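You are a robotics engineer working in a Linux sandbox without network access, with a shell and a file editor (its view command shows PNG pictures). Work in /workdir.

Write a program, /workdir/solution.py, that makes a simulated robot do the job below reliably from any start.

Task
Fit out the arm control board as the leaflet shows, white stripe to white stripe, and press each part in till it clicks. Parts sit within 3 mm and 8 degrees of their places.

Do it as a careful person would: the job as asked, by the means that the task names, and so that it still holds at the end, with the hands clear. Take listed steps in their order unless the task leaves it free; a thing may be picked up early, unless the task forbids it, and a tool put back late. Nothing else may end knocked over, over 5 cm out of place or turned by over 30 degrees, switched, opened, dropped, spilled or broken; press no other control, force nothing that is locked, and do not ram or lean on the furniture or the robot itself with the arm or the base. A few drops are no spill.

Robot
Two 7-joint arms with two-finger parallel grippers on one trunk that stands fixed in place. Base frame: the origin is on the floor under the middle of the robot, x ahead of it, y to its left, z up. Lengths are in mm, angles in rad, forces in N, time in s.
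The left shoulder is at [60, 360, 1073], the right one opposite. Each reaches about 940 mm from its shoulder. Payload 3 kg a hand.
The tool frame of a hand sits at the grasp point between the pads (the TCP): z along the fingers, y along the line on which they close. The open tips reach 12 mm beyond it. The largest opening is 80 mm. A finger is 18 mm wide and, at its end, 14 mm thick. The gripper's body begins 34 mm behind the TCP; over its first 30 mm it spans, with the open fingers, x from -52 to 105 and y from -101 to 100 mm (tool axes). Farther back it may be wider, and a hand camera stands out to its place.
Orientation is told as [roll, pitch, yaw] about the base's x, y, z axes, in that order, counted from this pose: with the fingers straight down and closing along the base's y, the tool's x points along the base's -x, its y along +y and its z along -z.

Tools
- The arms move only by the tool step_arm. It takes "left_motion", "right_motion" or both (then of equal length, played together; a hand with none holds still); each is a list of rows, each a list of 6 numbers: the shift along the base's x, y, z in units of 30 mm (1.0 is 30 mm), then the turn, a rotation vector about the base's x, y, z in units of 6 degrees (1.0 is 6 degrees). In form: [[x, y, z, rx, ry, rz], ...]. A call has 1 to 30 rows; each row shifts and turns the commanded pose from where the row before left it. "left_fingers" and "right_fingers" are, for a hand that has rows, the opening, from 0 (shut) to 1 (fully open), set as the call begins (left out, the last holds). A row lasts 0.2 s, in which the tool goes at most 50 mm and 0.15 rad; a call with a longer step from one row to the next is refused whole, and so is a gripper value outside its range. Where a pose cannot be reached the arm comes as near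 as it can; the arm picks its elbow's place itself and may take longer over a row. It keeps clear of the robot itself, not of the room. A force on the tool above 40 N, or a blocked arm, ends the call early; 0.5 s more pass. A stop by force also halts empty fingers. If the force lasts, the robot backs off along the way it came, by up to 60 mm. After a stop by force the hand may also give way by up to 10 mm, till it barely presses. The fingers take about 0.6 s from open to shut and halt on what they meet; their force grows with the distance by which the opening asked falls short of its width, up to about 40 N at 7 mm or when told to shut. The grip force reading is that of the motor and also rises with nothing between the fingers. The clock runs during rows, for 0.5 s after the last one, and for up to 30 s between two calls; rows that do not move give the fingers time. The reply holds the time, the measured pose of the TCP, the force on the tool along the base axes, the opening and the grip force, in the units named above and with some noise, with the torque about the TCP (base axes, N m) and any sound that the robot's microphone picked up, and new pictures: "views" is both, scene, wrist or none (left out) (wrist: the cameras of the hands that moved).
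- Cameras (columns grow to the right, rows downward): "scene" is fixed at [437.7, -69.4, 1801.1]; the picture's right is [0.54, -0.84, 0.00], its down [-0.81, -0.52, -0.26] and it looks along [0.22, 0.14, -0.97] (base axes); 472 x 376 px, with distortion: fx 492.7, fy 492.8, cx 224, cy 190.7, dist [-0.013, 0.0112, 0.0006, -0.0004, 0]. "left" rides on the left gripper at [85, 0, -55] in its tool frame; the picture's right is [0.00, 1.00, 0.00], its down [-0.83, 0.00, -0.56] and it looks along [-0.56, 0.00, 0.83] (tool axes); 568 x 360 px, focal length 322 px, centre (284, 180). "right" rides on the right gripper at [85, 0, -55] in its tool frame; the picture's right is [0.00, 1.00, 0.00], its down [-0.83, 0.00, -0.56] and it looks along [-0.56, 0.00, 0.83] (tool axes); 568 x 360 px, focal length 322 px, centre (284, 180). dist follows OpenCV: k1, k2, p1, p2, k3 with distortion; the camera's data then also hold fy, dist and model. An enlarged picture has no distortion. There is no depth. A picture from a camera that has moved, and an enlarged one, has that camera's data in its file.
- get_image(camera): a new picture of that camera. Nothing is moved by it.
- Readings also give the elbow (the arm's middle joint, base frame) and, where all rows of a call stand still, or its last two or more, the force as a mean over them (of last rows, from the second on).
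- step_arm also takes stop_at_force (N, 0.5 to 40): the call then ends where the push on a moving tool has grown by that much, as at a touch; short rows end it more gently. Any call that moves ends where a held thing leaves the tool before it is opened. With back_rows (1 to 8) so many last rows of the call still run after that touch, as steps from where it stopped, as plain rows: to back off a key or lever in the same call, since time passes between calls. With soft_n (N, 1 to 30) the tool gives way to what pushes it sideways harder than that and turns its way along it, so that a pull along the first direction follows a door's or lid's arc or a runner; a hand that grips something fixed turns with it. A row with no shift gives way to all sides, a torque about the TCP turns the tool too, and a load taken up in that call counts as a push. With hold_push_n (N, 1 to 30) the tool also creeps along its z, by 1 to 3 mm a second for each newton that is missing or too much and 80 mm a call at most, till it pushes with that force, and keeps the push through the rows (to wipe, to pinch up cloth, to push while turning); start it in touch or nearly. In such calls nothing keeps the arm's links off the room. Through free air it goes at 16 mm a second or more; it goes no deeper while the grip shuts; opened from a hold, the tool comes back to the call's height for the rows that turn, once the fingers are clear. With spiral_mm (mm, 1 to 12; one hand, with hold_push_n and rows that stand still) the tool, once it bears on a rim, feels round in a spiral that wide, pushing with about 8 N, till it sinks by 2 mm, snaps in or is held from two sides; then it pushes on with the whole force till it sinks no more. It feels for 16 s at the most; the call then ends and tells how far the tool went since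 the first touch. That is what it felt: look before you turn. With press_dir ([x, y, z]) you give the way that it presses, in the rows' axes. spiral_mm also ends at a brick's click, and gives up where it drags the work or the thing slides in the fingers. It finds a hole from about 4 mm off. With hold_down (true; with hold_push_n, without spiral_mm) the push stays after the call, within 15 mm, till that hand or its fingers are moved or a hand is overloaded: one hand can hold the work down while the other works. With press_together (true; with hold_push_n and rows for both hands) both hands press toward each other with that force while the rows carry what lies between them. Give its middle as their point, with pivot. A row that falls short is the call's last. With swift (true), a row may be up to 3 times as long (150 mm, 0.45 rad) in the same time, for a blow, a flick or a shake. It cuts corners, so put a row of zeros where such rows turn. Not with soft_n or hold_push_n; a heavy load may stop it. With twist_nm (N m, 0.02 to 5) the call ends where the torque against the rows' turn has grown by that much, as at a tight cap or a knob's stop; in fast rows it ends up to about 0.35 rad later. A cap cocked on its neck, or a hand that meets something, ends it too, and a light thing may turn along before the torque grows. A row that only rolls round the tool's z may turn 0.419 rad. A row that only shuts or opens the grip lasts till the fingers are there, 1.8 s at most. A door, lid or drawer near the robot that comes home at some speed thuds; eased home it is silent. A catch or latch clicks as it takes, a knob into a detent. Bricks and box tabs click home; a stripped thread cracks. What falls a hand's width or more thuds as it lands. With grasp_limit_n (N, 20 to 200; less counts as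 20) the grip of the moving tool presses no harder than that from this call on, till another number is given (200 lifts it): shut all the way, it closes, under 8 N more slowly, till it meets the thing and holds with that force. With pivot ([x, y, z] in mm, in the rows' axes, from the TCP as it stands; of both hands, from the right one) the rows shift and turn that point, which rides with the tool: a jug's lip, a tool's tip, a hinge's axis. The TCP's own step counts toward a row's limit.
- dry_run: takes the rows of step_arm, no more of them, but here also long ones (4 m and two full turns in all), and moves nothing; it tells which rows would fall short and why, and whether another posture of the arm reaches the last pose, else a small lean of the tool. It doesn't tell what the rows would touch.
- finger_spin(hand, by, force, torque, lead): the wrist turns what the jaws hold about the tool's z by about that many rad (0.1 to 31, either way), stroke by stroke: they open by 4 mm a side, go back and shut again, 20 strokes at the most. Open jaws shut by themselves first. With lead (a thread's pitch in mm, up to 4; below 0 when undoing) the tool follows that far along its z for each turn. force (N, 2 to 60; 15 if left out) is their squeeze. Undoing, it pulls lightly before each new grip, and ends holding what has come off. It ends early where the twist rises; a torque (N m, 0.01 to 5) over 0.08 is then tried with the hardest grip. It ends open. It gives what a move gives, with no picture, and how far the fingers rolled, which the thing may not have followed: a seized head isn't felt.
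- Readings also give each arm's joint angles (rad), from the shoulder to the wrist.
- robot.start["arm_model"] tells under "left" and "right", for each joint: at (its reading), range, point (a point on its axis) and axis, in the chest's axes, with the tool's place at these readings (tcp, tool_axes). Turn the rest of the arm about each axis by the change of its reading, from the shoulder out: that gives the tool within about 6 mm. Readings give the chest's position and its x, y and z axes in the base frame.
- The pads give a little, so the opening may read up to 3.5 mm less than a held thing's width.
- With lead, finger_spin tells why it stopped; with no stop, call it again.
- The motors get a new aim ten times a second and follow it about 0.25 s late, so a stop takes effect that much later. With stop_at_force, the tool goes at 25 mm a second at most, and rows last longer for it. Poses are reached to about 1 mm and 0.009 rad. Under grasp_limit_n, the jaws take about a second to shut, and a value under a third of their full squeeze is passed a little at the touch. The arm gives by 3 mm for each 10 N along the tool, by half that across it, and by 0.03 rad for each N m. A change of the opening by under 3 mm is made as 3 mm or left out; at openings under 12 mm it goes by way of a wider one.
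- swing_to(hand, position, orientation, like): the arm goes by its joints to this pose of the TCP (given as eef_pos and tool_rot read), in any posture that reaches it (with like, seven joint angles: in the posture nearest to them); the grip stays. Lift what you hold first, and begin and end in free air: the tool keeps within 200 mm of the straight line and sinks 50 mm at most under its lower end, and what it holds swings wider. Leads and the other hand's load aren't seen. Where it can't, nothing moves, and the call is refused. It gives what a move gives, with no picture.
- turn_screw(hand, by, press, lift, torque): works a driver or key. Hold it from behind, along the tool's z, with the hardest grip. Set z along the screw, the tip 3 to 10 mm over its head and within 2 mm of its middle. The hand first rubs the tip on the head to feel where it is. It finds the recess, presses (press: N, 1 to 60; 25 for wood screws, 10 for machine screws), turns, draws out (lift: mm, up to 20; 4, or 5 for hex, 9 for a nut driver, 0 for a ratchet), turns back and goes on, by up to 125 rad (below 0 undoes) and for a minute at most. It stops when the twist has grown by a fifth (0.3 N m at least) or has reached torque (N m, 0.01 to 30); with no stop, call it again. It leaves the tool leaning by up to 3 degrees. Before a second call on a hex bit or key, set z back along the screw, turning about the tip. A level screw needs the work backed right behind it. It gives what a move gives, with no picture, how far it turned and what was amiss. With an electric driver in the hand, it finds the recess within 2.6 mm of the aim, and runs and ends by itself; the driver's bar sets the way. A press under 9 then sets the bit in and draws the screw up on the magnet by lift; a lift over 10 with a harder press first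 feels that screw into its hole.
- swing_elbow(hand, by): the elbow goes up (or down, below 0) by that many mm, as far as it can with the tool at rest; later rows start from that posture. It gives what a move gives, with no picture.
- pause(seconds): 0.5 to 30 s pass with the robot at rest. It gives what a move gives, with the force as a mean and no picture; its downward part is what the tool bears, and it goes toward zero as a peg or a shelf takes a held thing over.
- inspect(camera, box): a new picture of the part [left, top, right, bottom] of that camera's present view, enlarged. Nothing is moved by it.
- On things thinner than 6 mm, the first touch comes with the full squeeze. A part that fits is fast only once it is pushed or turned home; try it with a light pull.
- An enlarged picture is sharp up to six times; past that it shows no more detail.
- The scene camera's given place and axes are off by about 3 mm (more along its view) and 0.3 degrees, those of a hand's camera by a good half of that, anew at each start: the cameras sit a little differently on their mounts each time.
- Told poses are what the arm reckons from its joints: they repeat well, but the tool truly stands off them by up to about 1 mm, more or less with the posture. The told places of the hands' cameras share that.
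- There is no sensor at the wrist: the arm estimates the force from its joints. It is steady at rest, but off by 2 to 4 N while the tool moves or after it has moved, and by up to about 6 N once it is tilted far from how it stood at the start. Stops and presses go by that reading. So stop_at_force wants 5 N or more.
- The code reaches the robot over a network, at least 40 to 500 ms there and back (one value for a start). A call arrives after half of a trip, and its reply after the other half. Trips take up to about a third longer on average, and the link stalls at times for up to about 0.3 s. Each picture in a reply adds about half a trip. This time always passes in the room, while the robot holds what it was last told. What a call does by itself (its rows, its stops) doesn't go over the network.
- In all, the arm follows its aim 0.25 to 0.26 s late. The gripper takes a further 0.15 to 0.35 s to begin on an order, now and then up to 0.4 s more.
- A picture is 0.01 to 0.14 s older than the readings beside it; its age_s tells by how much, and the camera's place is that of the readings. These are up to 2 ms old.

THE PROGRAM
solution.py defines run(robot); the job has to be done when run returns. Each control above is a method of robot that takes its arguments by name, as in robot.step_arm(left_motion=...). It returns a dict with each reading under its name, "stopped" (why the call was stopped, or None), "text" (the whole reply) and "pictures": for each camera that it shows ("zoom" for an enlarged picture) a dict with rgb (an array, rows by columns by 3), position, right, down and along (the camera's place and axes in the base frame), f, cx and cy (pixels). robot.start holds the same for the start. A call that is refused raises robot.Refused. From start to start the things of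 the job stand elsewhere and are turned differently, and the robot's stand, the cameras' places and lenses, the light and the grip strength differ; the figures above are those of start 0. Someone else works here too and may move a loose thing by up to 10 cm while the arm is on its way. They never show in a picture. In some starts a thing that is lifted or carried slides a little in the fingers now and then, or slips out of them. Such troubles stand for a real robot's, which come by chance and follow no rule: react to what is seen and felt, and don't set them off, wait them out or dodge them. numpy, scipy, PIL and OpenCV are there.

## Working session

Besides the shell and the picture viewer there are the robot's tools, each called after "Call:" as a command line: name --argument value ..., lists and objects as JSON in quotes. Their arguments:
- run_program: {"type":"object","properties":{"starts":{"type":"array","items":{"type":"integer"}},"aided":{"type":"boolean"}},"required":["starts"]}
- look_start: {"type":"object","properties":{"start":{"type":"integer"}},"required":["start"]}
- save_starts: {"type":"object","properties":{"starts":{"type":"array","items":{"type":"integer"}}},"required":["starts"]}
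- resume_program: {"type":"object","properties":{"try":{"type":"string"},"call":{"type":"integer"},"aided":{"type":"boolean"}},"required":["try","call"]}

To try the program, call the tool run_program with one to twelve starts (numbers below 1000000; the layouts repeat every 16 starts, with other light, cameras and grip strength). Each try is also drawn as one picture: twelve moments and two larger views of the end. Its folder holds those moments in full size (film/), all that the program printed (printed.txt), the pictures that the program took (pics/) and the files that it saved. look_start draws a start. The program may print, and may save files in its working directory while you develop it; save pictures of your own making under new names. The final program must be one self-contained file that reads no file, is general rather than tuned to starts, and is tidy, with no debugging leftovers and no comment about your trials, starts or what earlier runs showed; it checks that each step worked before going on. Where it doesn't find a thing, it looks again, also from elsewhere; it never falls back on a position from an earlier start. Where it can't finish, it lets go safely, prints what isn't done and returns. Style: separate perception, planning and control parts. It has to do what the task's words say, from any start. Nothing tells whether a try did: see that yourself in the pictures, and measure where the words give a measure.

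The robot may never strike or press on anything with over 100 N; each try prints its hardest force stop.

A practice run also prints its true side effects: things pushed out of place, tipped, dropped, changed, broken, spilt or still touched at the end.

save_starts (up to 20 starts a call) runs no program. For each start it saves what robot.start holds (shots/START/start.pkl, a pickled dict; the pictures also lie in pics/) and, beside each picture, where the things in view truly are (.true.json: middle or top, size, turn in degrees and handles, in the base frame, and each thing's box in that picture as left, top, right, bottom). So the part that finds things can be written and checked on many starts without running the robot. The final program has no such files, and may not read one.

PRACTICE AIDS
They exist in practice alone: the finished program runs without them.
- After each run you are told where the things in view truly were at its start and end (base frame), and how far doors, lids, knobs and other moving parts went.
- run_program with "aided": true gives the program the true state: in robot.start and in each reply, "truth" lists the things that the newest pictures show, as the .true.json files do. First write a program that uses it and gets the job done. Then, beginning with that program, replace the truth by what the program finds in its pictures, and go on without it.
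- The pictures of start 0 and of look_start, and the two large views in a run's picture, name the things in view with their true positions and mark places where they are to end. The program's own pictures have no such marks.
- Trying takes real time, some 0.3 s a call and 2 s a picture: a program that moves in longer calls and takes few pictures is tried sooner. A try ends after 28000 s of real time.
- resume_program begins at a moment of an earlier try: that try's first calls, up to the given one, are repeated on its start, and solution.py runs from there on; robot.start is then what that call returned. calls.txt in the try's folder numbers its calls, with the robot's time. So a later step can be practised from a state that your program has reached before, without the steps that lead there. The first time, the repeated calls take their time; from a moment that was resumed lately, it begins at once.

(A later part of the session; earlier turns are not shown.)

```bash
cd /workdir; cat src/60_arm.py src/70_handle.py
```

```text
# ======================================================================================
# Control
# ======================================================================================

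class Trouble(Exception):
    """A step did not work out."""


class DeadEnd(Trouble):
    """A step that it is no use to try again as things lie."""


def camera_pose(picture):
    axes = np.array([picture["right"], picture["down"], picture["along"]]).T
    return pose(picture["position"], Rotation.from_matrix(axes).as_matrix())


class Arm:
    """One arm with its gripper and camera."""

    def __init__(self, robot, side, bench):
        self.robot, self.side, self.bench, self.sign = robot, side, bench, 1 if side == "left" else -1
        self.reading = robot.start
        chest = pose(robot.start["chest position"], np.array(robot.start["chest axes"]).T)
        self.chain = Chain(robot.start["arm_model"][side], chest)
        self.aim = self.tool
        self.rest = pose((520, 700 * self.sign, 1010), DOWNWARD)
        self.lens = robot.start["pictures"][side]
        self.mount = self.told_mount = inverse(self.tool) @ camera_pose(self.lens)
        self.gains = np.ones(3, np.float32)
        self.held = None
        self.other = None
        self.clicked = False

    @property
    def tool(self):
        rotation = Rotation.from_euler("xyz", self.reading[self.side + "_tool_rot"]).as_matrix()
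        return pose(self.reading[self.side + "_eef_pos"], rotation @ DOWNWARD)

    @property
    def joints(self):
        return np.array(self.reading[self.side + "_joint angles"])

    @property
    def opening(self):
        return self.reading[self.side + "_gripper_width"]

    @property
    def force(self):
        return np.array(self.reading[self.side + "_contact_force"])

    @property
    def boxes(self):
        """The hand with what it holds, in the tool frame."""
        return Boxes.join([hand_boxes(self.opening)] + ([self.held.boxes] if self.held else []))

    @property
    def body(self):
        """The hand as it hides things; pads that hold something are taken a little nearer together."""
        return hand_shape(round(self.opening - (1.4 if self.held else 0))), self.tool

    def obstacles(self):
        other = self.other
        other_arm = arm_boxes(other, other.tool[None], other.joints[None], other.boxes)[0]
        return Boxes.join([self.bench.obstacles(), other_arm])

    def command(self, control, **options):
        try:
            self.reading = self.other.reading = control(**options)
        except self.robot.Refused as refusal:
            raise Trouble(f"a move was refused: {refusal}") from None
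        self.clicked |= any(line.startswith("heard") and ("snap" in line or "click" in line)
                            for line in self.reading["text"].splitlines())

    def motion(self, poses):
        """The rows of a call that lead from the present aim through these poses."""
        steps = np.concatenate([self.aim[None], poses])
        turns = np.degrees(rotvec(steps[1:, :3, :3] @ np.swapaxes(steps[:-1, :3, :3], 1, 2)))
        return {self.side + "_motion": np.hstack([np.diff(steps[:, :3, 3], axis=0) / 30, turns / 6]).tolist()}

    def can_follow(self, poses):
        """Whether the robot expects to get through rows of poses without meeting itself or a joint's limit."""
        every = int(np.ceil(len(poses) / MOST_ROWS))
        with suppress(self.robot.Refused):
            return "fall short" not in self.robot.dry_run(**self.motion(poses[::-every][::-1]))["text"]
        return False

    def play(self, poses, opening=None, rest=0, **options):
        """Moves through rows of poses; tells whether all of them ran."""
        poses = np.concatenate([poses, np.repeat(poses[-1:], rest, 0)])
        if opening is not None:
            options[self.side + "_fingers"] = float(np.clip(opening / WIDEST, 0, 1))
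        for first in range(0, len(poses), MOST_ROWS):
            rows = poses[first:first + MOST_ROWS]
            self.command(self.robot.step_arm, **self.motion(rows), **options)
            distance, angle = difference(self.tool, rows[-1])
            astray = distance > 15 + np.linalg.norm(self.force) or angle > 4
            if astray or self.reading["stopped"] or "out of reach" in self.reading["text"]:
                say('short', self.side, distance, angle, self.joints, self.tool[:3, 3])  #DBG
                self.aim = self.tool
                return False
            self.aim = rows[-1]
        return True

    def move(self, goal, shift=ROW_SHIFT, **options):
        return self.play(line(self.aim, goal, shift), **options)

    def settle(self, goal, tolerance=0.5, tries=4):
        """Steers the measured pose onto a goal in free air."""
        for _ in range(tries):
            tool = self.tool
            distance, angle = difference(tool, goal)
            if distance < tolerance and angle < 0.6:
                break
            gain = 1.0 if distance > 1.5 else 0.7
            spin = from_rotvec(rotvec(goal[:3, :3] @ tool[:3, :3].T) * (1.0 if angle > 0.6 else 0.3))
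            if not self.move(pose(self.aim[:3, 3] + gain * (goal - tool)[:3, 3], spin @ self.aim[:3, :3]), 15, rest=1):
                raise Trouble("the hand was stopped")

    def drive(self, goal, avoid=()):
        """Goes to a pose by a free way; tells whether it got there."""
        for _ in range(2):
            if difference(self.tool, self.aim)[0] > 1.3:
                self.aim = self.tool
            routes = plan_routes(self, goal, Boxes.join([self.obstacles(), *avoid]))
            rows = next(filter(self.can_follow, routes), None)
            if rows is None:
                say('no route', self.side, self.tool[:3, 3], goal[:3, 3], self.joints)  #DBG
                return False
            if self.play(rows, rest=1):
                return True
            if self.reading["stopped"]:
                raise Trouble("the arm was stopped on its way")
        return False

    def travel(self, goal, avoid=()):
        """Goes to a pose, by way of the rest pose if the arm's posture bars the direct ways."""
        if self.drive(goal, avoid):
            return True
        if difference(self.tool, self.rest)[0] < 10 or self.chain.solve(goal[None])[1][0] < 0:
            return False
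        self.park()
        return self.drive(goal, avoid)

    def park(self):
        """Takes the hand up and out to its own side, with the arm in its usual posture."""
        if difference(self.tool, self.rest)[0] > 10 and not self.drive(self.rest):
            self.move(backed(self.aim, 30), 10, stop_at_force=12)
            x, _, z = self.aim[:3, 3]
            self.move(shifted(self.aim, UP * max(1060 - z, 0)), 10, stop_at_force=12)
            self.move(shifted(self.aim, (min(560 - x, 0), 0, 0)), 10, stop_at_force=12)
        usual = self.chain.solve(self.rest[None])[0][0]
        if np.abs(self.joints - usual).max() > 0.6:
            say('swing', self.side, self.joints, self.tool[:3, 3])  #DBG
            with suppress(Trouble):
                self.command(self.robot.swing_to, hand=self.side, position=self.rest[:3, 3].tolist(),
                             orientation=[0, 0, 0], like=usual.tolist())
            self.aim = self.tool
            say('swung', self.joints, self.tool[:3, 3])  #DBG

    def face(self, target, sides, distance, merits=0.0, avoid=()):
        """Brings the camera to look at a target from one of these sides; tells whether it could."""
        tools = plan_viewpoints(self, target, sides, distance, Boxes.join([self.obstacles(), *avoid]), merits)
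        return any(self.travel(tool, avoid) for tool in tools[:5])

    def open(self, opening):
        opening = min(max(opening, LEAST_OPENING), WIDEST)
        if abs(opening - self.opening) > 0.7:
            self.play(self.aim[None], opening, rest=1)

    def shut(self, **options):
        self.play(self.aim[None], 0, rest=1, **options)

    def approach(self, goal, force=8.0):
        """Goes straight to a goal, slowly at the end, till a touch; gives the distance that was left."""
        tool = self.tool
        goal_aim = pose((goal + self.aim - tool)[:3, 3], goal[:3, :3] @ tool[:3, :3].T @ self.aim[:3, :3])
        distance = difference(self.aim, goal_aim)[0]
        near = blend(self.aim, goal_aim, [max(1 - 8 / max(distance, 1), 0)])[0]
        self.play(np.concatenate([line(self.aim, near, 4.5), line(near, goal_aim, 1.0)]), rest=1, stop_at_force=force)
        return difference(self.tool, goal)[0]

    def picture(self, target=None, span=None):
        """A view, enlarged so that its height takes in the span around a target."""
        if target is None:
            picture = self.robot.get_image(camera=self.side)["pictures"][self.side]
        else:
            local = apply(inverse(self.tool @ self.mount), target)
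            size = np.array(self.lens["rgb"].shape[1::-1])
            half = size / 2 * np.clip(span * self.lens["f"] / local[2] / size[1], 1 / 6, 1)
            centre = np.array([self.lens["cx"], self.lens["cy"]]) + self.lens["f"] * local[:2] / local[2]
            centre = np.clip(centre, half, size - half)
            box = [int(round(edge)) for edge in (*(centre - half), *(centre + half))]
            picture = self.robot.inspect(camera=self.side, box=box)["pictures"]["zoom"]
        camera = camera_pose(picture) @ inverse(self.told_mount) @ self.mount
        screens = [self.body, self.other.body] + self.bench.screens()
        return View(picture, camera, self.gains, screens, self.bench.ground())

    def calibrate(self):
        """Finds how the camera truly sits on the hand, from the open fingers; tells whether it could."""
        views = [self.picture(apply(self.tool, (0, y, 0)), 36) for y in pair(45)]
        for view in views:
            view.camera, view.screens = inverse(self.tool) @ view.camera, []
        fitted = fit(finger_shape(80), np.eye(4), views, (7, 3, 1.2, 0.6), (2, 2, 3, 0.15, 0.15, 0.15), slack=0.02)
        say('calibrate', self.side, fitted.pose[:3, 3], fitted.support)  #DBG
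        if fitted.support > 0.45:
            self.mount = inverse(fitted.pose) @ self.mount
        return fitted.support > 0.45


# Heights of a part over its seat: with its pins just above the socket, and clear of its neighbours.
HOVER, CLEAR = PIN_LENGTH + 3, 36.0
# What one arm keeps from the wrist and forearm of the other, beyond the usual margin.
BERTH = 45.0
# Limits of the grip: for a part that is only laid aside, and for one that is to be pressed home.
GENTLE, FIRM = 20, 200


class Handler:
    """Picks parts up, passes them on, lays them down and presses them home, and checks each move."""

    def __init__(self, arms, bench, scout):
        self.arms, self.bench, self.scout = arms, bench, scout

    def pick(self, plan):
        arm, part, grasp, bench = plan.arm, plan.part, plan.grasp, self.bench
        arm.other.park()
        arm.open(grasp.width + 2 * PLAY)
        if not arm.travel(backed(part.pose @ grasp.tools, STANDOFF)):
            raise Trouble("there was no way to the part")
        part = self.confirm(arm, part)
        if part is None:
            return
        tools = shifted(part.pose @ grasp.tools, np.arange(0, 2.1, 0.5)[:, None] * UP)
        hands = replace(grasp, tools=tools).hands()
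        costs = crowding(hands, bench.obstacles([part])) + 0.5 * np.arange(len(tools))
        goal = tools[costs.argmin()]
        arm.move(backed(goal, 32), 12)
        arm.settle(backed(goal, 32))
        left = arm.approach(goal)
        say('approach left', left, arm.force, costs)  #DBG
        bench.loose.remove(part)
        if left < 3:
            arm.shut(grasp_limit_n=GENTLE if plan.aside else FIRM)
        say('closed', arm.opening, 'width', grasp.width, arm.force)  #DBG
        if left >= 3 or not max(0.6 * grasp.width - 4, 1) < arm.opening < grasp.width + 2.5:
            arm.open(grasp.width + 2 * PLAY + 1)
            arm.move(backed(arm.aim, STANDOFF), 10)
            self.scout.track(part)
            raise Trouble("the fingers did not close on the part")
        arm.held = part.moved(inverse(arm.tool))
        first, second = plan_lift(arm, bench.obstacles())
        arm.play(np.concatenate([line(arm.aim, first, 3), line(first, second, 5)]), stop_at_force=15)
        self.examine(arm, [arm])

    def confirm(self, arm, part):
        """Looks at a part before it is grasped; gives it as this arm sees it, or None if things have changed."""
        bench = self.bench
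        bench.loose.remove(part)
        view = arm.picture(part.middle, span_of(part.kind))
        own = view.among(bench.bodies())
        seen = measure(part.kind, part.pose, patches_of(part.kind, [own], part.middle), doubt=(1, 1, 1, 3, 3, 3))
        show('confirm', seen, [view], part.middle, part)  #DBG
        if is_gone(part, own) and seen.support < 0.3:
            self.scout.survey([part.kind], part.middle)
            return None
        if not (seen.support > 0.3 and seen.likeness > 0.4 and seen.agrees(part, 3.0, 10)):
            self.scout.track(part)
            return None
        slack = [0.1] + [0.9] * len(part.views)
        part = replace(part, pose=fit(part.kind.shape, seen.pose, [own] + part.views, (2, 1, 0.7), slack=slack).pose)
        bench.loose.append(part)
        middle = apply(inverse(bench.board), part.middle)[:2]
        return None if self.scout.follow_up(view, middle, (45, 45), 0.4, bench.blemishes) else part

    def examine(self, holder, lookers, on_board=False):
        """Measures where a held part is, true for the first of the arms that look at it; gives it in the base frame."""
        self.check_hold(holder)
        expected = holder.held.moved(holder.tool)
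        views = (self.board_views if on_board else self.close_views)(lookers, expected)
        part = find_again(expected, views, 0.2 if on_board else [0.1, 1.0][:len(views)])
        show('examine', part, views, expected.middle, expected)  #DBG
        if part.support < 0.28:
            raise Trouble("the part could not be made out in the hand")
        holder.held = part.moved(inverse(holder.tool))
        return part

    def check_hold(self, arm):
        """If the fingers have shut on nothing, looks for the part that slipped from them."""
        if arm.opening > 0.8:
            return
        part, arm.held = arm.held.moved(arm.tool), None
        arm.move(backed(arm.aim, STANDOFF), 12, stop_at_force=10)
        arm.open(WIDEST)
        self.scout.survey([part.kind], part.middle)
        raise Trouble(f"the {part.kind.name} slipped from the fingers")

    def hand_over(self, giver, plan, takes):
        """Passes the held part to the other hand, with the planned grasp or one near it."""
        taker = giver.other
        taker.park()
        if not giver.travel(plan.station @ inverse(giver.held.pose)):
            raise Trouble("there was no way to the hand-over")
        taker.open(plan.take.width + 6)
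        if not taker.travel(backed(plan.station @ plan.take.tools, STANDOFF)):
            raise Trouble("there was no way to the hand-over")
        part = self.examine(giver, [taker, giver])
        give = grasp_of(giver)[0]
        takes = takes[(remoteness(takes.tools, inverse(part.pose) @ backed(taker.tool, -STANDOFF)) < 14)
                      & (takes.width == plan.take.width)]
        takes = takes.charged(meeting_cost(holding_boxes(give), takes))
        takes = takes.charged(by_family(takes, lambda some: hemming(taker, part.pose @ some.tools)))
        say('takes', len(takes), takes.cost[:1], takes.area[:1], 'planned', plan.take.cost, plan.take.area)  #DBG
        if not len(takes) or takes.cost[0] > plan.cost + 2:
            return
        goal = part.pose @ takes.tools[0]
        taker.move(backed(goal, 32), 12)
        taker.settle(backed(goal, 32))
        left = taker.approach(goal)
        if left < 3:
            taker.shut(grasp_limit_n=FIRM)
        say('take left', left, 'closed', taker.opening, 'width', takes.width[0], taker.force, giver.force)  #DBG
        if left >= 3 or not max(takes.width[0] - 4.5, 1) < taker.opening < takes.width[0] + 1.5:
            taker.open(takes.width[0] + 7)
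            taker.move(backed(taker.aim, STANDOFF), 10)
            raise Trouble("the other hand did not close on the part")
        taker.held, giver.held = part.moved(inverse(taker.tool)), None
        away = backed(giver.aim, STANDOFF)
        for spare, force in ((5, 12), (12, 20), (19, 35)):
            giver.open(give.width + spare)
            if giver.move(away, 5, stop_at_force=force):
                break

    def put_down(self, arm):
        """Lays the held part on a free spot, and looks how it came to lie."""
        arm.other.park()
        for goal in plan_put_down(arm, self.bench)[:5]:
            if arm.travel(shifted(goal, 30 * UP)):
                break
        else:
            raise Trouble("there was no place to lay the part")
        self.check_hold(arm)
        held = arm.held
        laid, carried = self.release(arm, goal), held.moved(arm.tool)
        seen = find_again(carried, self.close_views([arm], carried), 0.1)
        show('clings', seen, seen.views, carried.middle, carried)  #DBG
        if seen.plausible and seen.agrees(carried, 18, 30):
            self.pull_off(arm, seen.moved(inverse(arm.tool)))
        else:
            self.scout.track(laid)

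    def release(self, arm, goal):
        """Lowers the held part toward a goal till it touches, and lets go of it; gives it as it was then."""
        arm.approach(goal, 6)
        part, arm.held = arm.held.moved(arm.tool), None
        arm.open(arm.opening + GIVE + 8)
        arm.move(backed(arm.aim, STANDOFF), 8)
        return part

    def pull_off(self, arm, part):
        """Has the other hand take a part, given in the tool frame, that clings to an opened finger."""
        opening = arm.opening
        arm.open(60)
        arm.held = part.moved(pose((0, np.sign(part.middle[1]) * (arm.opening - opening) / 2, 0)))
        takes = grasps_of(part.kind)
        takes = takes.charged(22 / takes.area)
        plan = plan_pass(arm, arm.other, grasp_of(arm), takes, self.bench)
        if plan is None:
            raise Trouble("the part clings to a finger")
        self.hand_over(arm, plan, takes)

    def let_go(self, arm):
        """Frees a hand: on a chosen spot, or else on the middle of the foam pad on its own side."""
        with suppress(Trouble):
            self.put_down(arm)
        spot = pose(apply(self.bench.board, (0, arm.sign * PAD_MIDDLE, FOAM_TOP + TIP)), DOWNWARD)
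        if arm.held and arm.travel(shifted(spot, 100 * UP)):
            self.release(arm, spot)

    def insert(self, arm, seat, home):
        """Brings the held part over its socket and presses it in; tells whether it is home."""
        helper = arm.other
        helper.park()
        if not arm.travel(shifted(home, CLEAR * UP) @ inverse(arm.held.pose)):
            raise Trouble("there was no way to the socket")
        lookers = [arm, helper] if self.watch(helper, arm, home) else [arm]
        for _ in range(3):
            before = arm.held
            part = self.examine(arm, lookers, on_board=True)
            if not before.agrees(arm.held, 2.5, 6):
                arm.move(shifted(arm.aim, UP * max(home[2, 3] + CLEAR - part.pose[2, 3], 0)), 8)
                return False
            hover = shifted(home, HOVER * UP) @ inverse(arm.held.pose)
            distance, angle = difference(arm.tool, hover)
            say('hover off', (arm.tool - hover)[:3, 3], angle)  #DBG
            if distance > 8:
                above = shifted(hover, UP * (arm.tool - hover)[2, 3])
                arm.move(above, 8)
                if arm.approach(hover) > 3:
                    arm.move(above, 8)
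                    raise Trouble("something is in the way of the part")
            arm.settle(hover, 0.35)
            if distance < 1.5 and angle < 2:
                break
        helper.park()
        self.press(arm, Part(seat.kind, home))
        return True

    def watch(self, helper, arm, home):
        """Brings the other camera to where it sees the held part and its socket across the line of the own one."""
        part = Part(arm.held.kind, shifted(home, HOVER * UP))
        tool = part.pose @ inverse(arm.held.pose)
        sides = directions(range(0, 360, 20), (25, 38, 50))
        bodies = [(arm.body[0], tool)] + self.bench.screens() + self.bench.bodies()
        merits = (4 * openness(apply(part.pose, part.kind.shape.edge_points[:60]), sides, bodies)
                  + 3 * novelty(part.middle, sides, [(tool @ arm.mount)[:3, 3]]))
        lowered = arm_boxes(arm, shifted(tool, -5 * UP)[None], arm.joints[None], arm.boxes)[0]
        avoid = [lowered, lowered[-2:].grown(BERTH)]
        good = merits > merits.max() - 1.6
        return any(helper.face(part.middle, sides[good], distance, merits[good], avoid) for distance in (200, 260, 320))

    def press(self, arm, part):
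        """Pushes the held part straight down, ever harder, till it clicks; then lets go and looks that it stays."""
        goal, slack, unloaded = part.pose @ inverse(arm.held.pose), (arm.aim - arm.tool)[:3, 3], arm.force
        arm.clicked, step, height = False, -10 * UP, np.inf
        for _ in range(9):
            went = arm.move(shifted(arm.aim, step), 1.5, rest=2)
            hangs = (arm.tool - goal)[2, 3] > max(height - 0.6, 3)
            if went and hangs and not arm.clicked and (arm.force - unloaded)[2] < 25:
                say('   wiggle', (arm.tool - goal)[:3, 3], arm.force - unloaded)  #DBG
                went = arm.play(wiggle(arm.aim, part.middle), rest=2)
            load, height = arm.force - unloaded, (arm.tool - goal)[2, 3]
            say('   push', (arm.tool - goal)[:3, 3], load, f'{arm.opening:.1f}')  #DBG
            if arm.clicked or not went or load[2] > 33 or height < -3:
                break
            step = np.r_[np.clip(0.3 * load[:2], -2.5, 2.5), -np.clip((35 - load[2]) / 2.2, 1.5, 5)]
        arm.move(pose(arm.tool[:3, 3] + slack, arm.aim[:3, :3]), 4, rest=1)
        say('   eased', (arm.tool - goal)[:3, 3], arm.force - unloaded)  #DBG
        if not arm.clicked:
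            arm.move(shifted(arm.aim, 30 * UP), 3, stop_at_force=25)
            raise Trouble("the part did not click")
        arm.held = None
        arm.open(arm.opening + GIVE + 4)
        arm.move(backed(arm.aim, STANDOFF), 5, stop_at_force=12)
        views = self.board_views([arm], part)
        patches = patches_of(part.kind, views, part.middle)
        seen = measure(part.kind, part.pose, patches, doubt=(1, 1, 1, 2, 2, 2), slack=0.2)
        show('seated', seen, views, part.middle, part)  #DBG
        if seen.support < 0.3 and is_gone(part, views[0]):
            self.scout.survey([part.kind], part.middle)
            raise Trouble("the part did not stay in its socket")
        self.bench.fitted.append(part)

    def close_views(self, lookers, part):
        return [arm.picture(part.middle, 0.8 * span_of(part.kind)).among(self.bench.bodies()) for arm in lookers]

    def board_views(self, lookers, part):
        return [registered(view, self.bench.board) for view in self.close_views(lookers, part)]
```

```bash
cd /workdir; cat src/80_job.py src/65_scout.py src/40_bench.py; cat runs/032_start64/calls.txt | tail -75 | head -30
```

```text
# ======================================================================================
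# The job
# ======================================================================================

class Job:
    """Fills the seats one by one; each move is chosen from what the hands hold and what lies where."""

    MOVES = 24

    def __init__(self, robot):
        self.bench = Bench()
        self.arms = [Arm(robot, side, self.bench) for side in ("left", "right")]
        self.arms[0].other, self.arms[1].other = self.arms[::-1]
        self.scout = Scout(self.arms, self.bench)
        self.handler = Handler(self.arms, self.bench, self.scout)
        self.open_seats = [seat for step in STEPS for seat in step]
        self.failures, self.trying, self.aside, self.mishaps = [], None, False, 0

    def work(self):
        self.scout.prepare()
        self.scout.survey(rounds=2)
        for step in STEPS:
            for seat in step + step:
                if seat in self.open_seats and self.fill(seat):
                    self.open_seats.remove(seat)
            if any(seat in self.open_seats for seat in step):
                return

    def fill(self, seat):
        """Tells whether the seat could be filled."""
        self.failures = []
        for _ in range(self.MOVES):
            self.trying = None
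            checkpoint(self)  #DBG
            try:
                if self.advance(seat):
                    return True
            except Trouble as trouble:
                print(f"{seat}: {trouble}")
                if isinstance(trouble, DeadEnd):
                    break
                if self.trying is not None:
                    self.failures.append(self.trying)
                self.mishaps += 1
                self.aside |= self.mishaps > 2
        return False

    def advance(self, seat):
        """Makes the next move toward filling a seat; tells whether it is filled."""
        holder = next((arm for arm in self.arms if arm.held), None)
        if holder is None:
            self.fetch(seat)
            return False
        if holder.reading["stopped"]:
            holder.shut()
        self.handler.check_hold(holder)
        if holder.held.kind is seat.kind and not self.aside:
            home = plan_press(holder, seat, self.bench, self.failures)
            if home is not None:
                self.trying = inverse(holder.held.pose)
                say('INSERT', holder.side, str(seat))  #DBG
                return self.handler.insert(holder, seat, home)
            takes = plan_presses(holder.other, seat, self.bench, self.failures)
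            plan = plan_pass(holder, holder.other, grasp_of(holder), takes, self.bench)
            if plan:
                self.trying = plan.take.tools
                say('PASS', holder.side, plan.cost, plan.station[:3, 3])  #DBG
                self.handler.hand_over(holder, plan, takes)
                return False
        say('PUT DOWN', holder.side)  #DBG
        self.handler.put_down(holder)
        return False

    def fetch(self, seat):
        if not any(part.kind is seat.kind for part in self.bench.loose):
            self.scout.survey([seat.kind])
        if not any(part.kind is seat.kind for part in self.bench.loose):
            raise DeadEnd("no such part was found")
        plan = plan_next_pick(seat, self.arms, self.bench, self.failures)
        if plan is None:
            raise DeadEnd("no such part can be grasped")
        self.trying, self.aside, self.mishaps = plan.grasp.tools, plan.aside, 0
        say('PICK', plan.arm.side, plan.part.kind.name, plan.part.middle, 'cost', plan.cost, 'aside' * plan.aside, 'area', plan.grasp.area, 'lean', lean(plan.part.pose @ plan.grasp.tools))  #DBG
        self.handler.pick(plan)

    def finish(self):
        """Lays down what is still held, takes the hands away and tells what is not done."""
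        for arm in self.arms:
            if arm.held:
                with suppress(Trouble):
                    self.handler.let_go(arm)
        _final(self)  #DBG
        for arm in self.arms:
            with suppress(Trouble):
                arm.park()
        for seat in self.open_seats:
            print(f"Not done: {seat}")


def run(robot):
    job = Job(robot)
    try:
        job.work()
    except (Trouble, robot.Refused) as trouble:
        print(f"Stopped: {trouble}")
    finally:
        job.finish()


ABOVE = np.vstack([UP, directions(range(0, 360, 45), (80,))])
SLANTED = directions(range(0, 360, 30), (48, 60))


def span_of(kind):
    return 140 if kind is FAN else 95


class Scout:
    """Looks at the bench with the hand cameras and keeps the record of it true."""

    def __init__(self, arms, bench):
        self.arms, self.bench = arms, bench

    def prepare(self):
        """Tunes both cameras, and finds the board and the leaflet that stands behind it."""
        views = []
        for arm in self.arms[::-1]:
            arm.other.park()
            self.tune(arm)
            for azimuth in (180, 70 * arm.sign):
                if arm.face(self.bench.board[:3, 3], directions(azimuth + np.array([0, -25, 25]), (60, 70)), 230):
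                    views.append(arm.picture())
                    views[-1].screens = [arm.body, arm.other.body]
            fitted = fit(BOARD, self.bench.board, views, (10, 4, 1.5), (10, 10, 10, 0.02, 0.02, 3), slack=0.7)
            say('board', fitted.pose[:3, 3], np.degrees(rotvec(fitted.pose[:3, :3])), fitted.support, fitted.shifts.ravel())  #DBG
            if fitted.support < 0.3:
                raise Trouble("the board could not be measured")
            self.bench.board = fitted.pose
        for distance, aside in ((380, 0), (430, 60), (340, -60)):
            arm = self.aim(apply(self.bench.board, (265, aside, 111)), directions((180, 165, 195), (30, 40)), distance)
            self.bench.leaflet = arm and find_leaflet(arm.picture(), self.bench.board)
            if self.bench.leaflet is not None:
                break

    def tune(self, arm):
        """Gets a camera's colours and place right, and the board's rough pose if it is not known yet."""
        calibrated = False
        for x, y in ((600, 0), (620, 120), (620, -120), (520, 0), (720, 0)):
            target = np.array([x, y, 750.0]) if self.bench.board is None else self.bench.board[:3, 3] + (x - 640, y, 0)
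            if not arm.face(target, ABOVE, 400):
                continue
            view = arm.picture()
            gains = white_balance(view.rgb)
            if gains is None:
                continue
            arm.gains = view.gains = gains
            calibrated = calibrated or arm.calibrate()
            if self.bench.board is None:
                self.bench.board = find_board(view)
                say('rough board', self.bench.board is not None and self.bench.board[:3, 3])  #DBG
            if calibrated and self.bench.board is not None:
                return
        if self.bench.board is None:
            raise Trouble("the board was not found")

    def aim(self, target, sides, distance, merits=0.0):
        """The arm whose camera now looks at a target; None if neither can."""
        for arm in sorted(self.arms, key=lambda arm: np.linalg.norm((arm.tool[:3, 3] - target)[:2])):
            if not arm.held and len(plan_viewpoints(arm, target, sides, distance, self.bench.obstacles())):
                arm.other.park()
                if arm.face(target, sides, distance, merits):
                    return arm
        return None

    def inspect(self, point, span=95):
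        """Looks at a point from above and from the sides till it is plain what lies there, and records that."""
        views, part = [], None
        for sides in (ABOVE, SLANTED, SLANTED, SLANTED, SLANTED):
            around_it = point + 9 * directions(range(0, 360, 45), (0,))
            merits = 4 * openness(around_it, sides, self.bench.screens() + self.bench.bodies())
            merits += 4 * novelty(point, sides, [view.eye for view in views]) if views else sides[:, 2] // 1
            arm = self.aim(point, sides, 210, merits)
            if arm is None:
                continue
            views.append(arm.picture(point, span).among(self.bench.bodies()))
            if len(views) < 2:
                continue
            part = self.bench.identify(views, point)
            show('inspect', part, views, point)  #DBG
            if part and span < span_of(part.kind) and part.likeness > 0.45:
                return self.inspect(part.middle, span_of(part.kind))
            if part is None or part.certain or len(views) == 4 or part.score < 60 * len(views):
                break
            point = part.middle
        if part is None or not part.plausible:
            return None
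        others = [other for other in self.bench.loose if np.linalg.norm(other.middle - part.middle) > 7]
        self.bench.loose = others + [part]
        return part

    def comb(self, middle, half_size, sides=ABOVE):
        """Looks over an area, given on the board's axes: forgets the parts that left it and records new ones."""
        bench = self.bench
        arm = self.aim(apply(bench.board, (*middle, MAT_TOP)), sides, 390, sides[:, 2] // 1)
        if arm is None:
            return
        counts = np.ceil(np.divide(half_size, (75, 105)))
        tiles = {}
        for cell in itertools.product(*(np.arange(1 - count, count, 2) / count for count in counts)):
            centre = tuple(middle + np.multiply(cell, half_size))
            tiles[centre] = arm.picture(apply(bench.board, (*centre, MAT_TOP)), 180)
        for part, view in itertools.product(bench.loose, tiles.values()):
            if part in bench.loose and is_gone(part, view.among(bench.bodies([part]))):
                say('gone', part.kind.name, part.middle)  #DBG
                bench.loose.remove(part)
        tried, half_tile = [], np.divide(half_size, counts) + 22
        for keen, (centre, view) in itertools.product((False, True), tiles.items()):
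            while self.follow_up(view, centre, half_tile, 0.15 if bench.missing() else 0.3, tried, keen):
                pass

    def follow_up(self, view, middle, half_size, least, tried, keen=False):
        """Inspects the strongest spot not yet tried at which a view shows something unknown; tells if there was one."""
        sought = self.bench.missing() if keen else ()
        spots = strange_spots(view.among(self.bench.bodies()), self.bench.board, middle, half_size, sought)
        spots = [(strength, point) for strength, point in spots
                 if strength > least and all(np.linalg.norm(point - other) > 12 for other in tried)]
        if spots:
            tried.append(max(spots, key=lambda spot: spot[0])[1])
            say('spot', keen, max(spot[0] for spot in spots), tried[-1])  #DBG
            self.inspect(tried[-1])
        return bool(spots)

    def track(self, part):
        """Finds a part that is not on the record, where it was last or else around there."""
        found = self.inspect(part.middle, span_of(part.kind))
        if found is None or found.kind is not part.kind:
            self.survey([part.kind], part.middle)

    def survey(self, kinds=KINDS, near=None, rounds=3):
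        """Searches, first near a point if one is given, till all the parts of these kinds are known."""
        areas = [((-45, 180 * side), (215, 195), sides) for sides in
                 [ABOVE, directions((165, 180, 195), (62,)), directions((60, 90, 270, 300), (65,))][:rounds]
                 for side in (1, -1)]
        if near is not None:
            areas.insert(0, (apply(inverse(self.bench.board), near)[:2], (140, 140), ABOVE))
        for area in areas:
            if not set(kinds) & set(self.bench.missing()):
                return
            self.comb(*area)


@dataclass
class Bench:
    """What is known of the work place."""
    board: np.ndarray = None
    leaflet: np.ndarray = None
    loose: list = field(default_factory=list)
    fitted: list = field(default_factory=list)
    blemishes: list = field(default_factory=list)

    def fixtures(self):
        if self.board is None:
            return Boxes.from_limits([(250, 1500, -900, 900, 0, 850), (680, 1500, -900, 900, 0, 1020)])
        neighbours = [(x, 450, side * y, side * 900, MAT_TOP, top)
                      for side in (-1, 1) for x, y, top in ((-250, 425, 60), (220, 460, 260))]
        limits = [TABLE_LIMITS, MAT_LIMITS, PLATE_LIMITS, np.add(CIRCUIT_LIMITS, (0, 0, 0, 0, PLATE_TOP, 0.5)),
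                  (430, 900, -900, 900, -100, 900), *FOAM_PADS, *neighbours, *(limits for _, limits in sockets())]
        if self.leaflet is None:
            frame = self.board @ pose((130, 0, TABLE_TOP), turn("y", LEAFLET_LEAN))
            leaflet = Boxes.from_limits([np.multiply(LEAFLET_LIMITS, (1, 1, 1.8, 1.8, 1, 1))]).placed(frame)
        else:
            leaflet = Boxes.from_limits([np.add(LEAFLET_LIMITS, (-4, 0, -6, 6, 0, 6))]).placed(self.leaflet)
        return Boxes.join([Boxes.from_limits(limits).placed(self.board), leaflet])

    def parts(self, without=()):
        return [part for part in self.loose + self.fitted if part not in without]

    def obstacles(self, without=()):
        return Boxes.join([self.fixtures()] + [part.boxes for part in self.parts(without)])

    def screens(self):
        """The fixed things that stand up from the table."""
        known = ((BOARD, self.board), (PADS, self.board), (LEAFLET, self.leaflet))
        return [body for body in known if body[1] is not None]

    def ground(self):
        return [] if self.board is None else [(GROUND, self.board)]

    def bodies(self, without=()):
        return [part.body for part in self.parts(without)]

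    def lies_free(self, part):
        """Whether a part lies along the middle of a foam pad, with no other near it."""
        place = apply(inverse(self.board), part.middle)
        alone = all(gaps(part.boxes, other.boxes, 30).min() > 25 for other in self.loose if other is not part)
        return alone and abs(abs(place[1]) - PAD_MIDDLE) < 20 and -140 < place[0] < 80

    def missing(self):
        """The kinds of which fewer parts are known than the board takes."""
        known = [part.kind for part in self.parts()]
        needed = [seat.kind for step in STEPS for seat in step]
        return [kind for kind in KINDS if known.count(kind) < needed.count(kind)]

    def unfinished(self):
        """The kinds of which not all parts are fitted."""
        return replace(self, loose=[]).missing()

    def identify(self, views, point):
        """The part that some views show at a point; a missing one may be faint, but must not be part of a known one."""
        part = recognise(views, point, self.unfinished())
        if part and part.support > 0.5:
            return part
        faint = recognise(views, point, self.missing(), bonus=0.8)
        if faint and faint.support > 0.5 and all(gaps(faint.boxes, other.boxes, 1).min() > -3 for other in self.parts()):
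            return best_of([faint, part or faint])
        return part
1005 1584.0 s inspect
1006 1589.5 s step_arm
1007 1589.6 s dry_run
1008 1591.0 s step_arm
1009 1591.0 s inspect
1010 1592.4 s step_arm
1011 1596.0 s step_arm
1012 1597.4 s step_arm
1013 1600.0 s step_arm
1014 1600.1 s inspect
1015 1600.9 s dry_run
1016 1604.5 s step_arm
1017 1608.2 s step_arm
1018 1609.3 s step_arm
1019 1611.1 s step_arm
1020 1611.2 s inspect
1021 1612.4 s dry_run
1022 1615.1 s step_arm
1023 1615.2 s inspect
1024 1615.5 s dry_run
1025 1617.9 s step_arm
1026 1618.0 s inspect
1027 1623.9 s dry_run
1028 1629.2 s step_arm
1029 1631.2 s swing_to
1030 1632.2 s step_arm
1031 1632.3 s dry_run
1032 1636.1 s step_arm
1033 1636.1 s inspect
1034 1637.4 s step_arm
```

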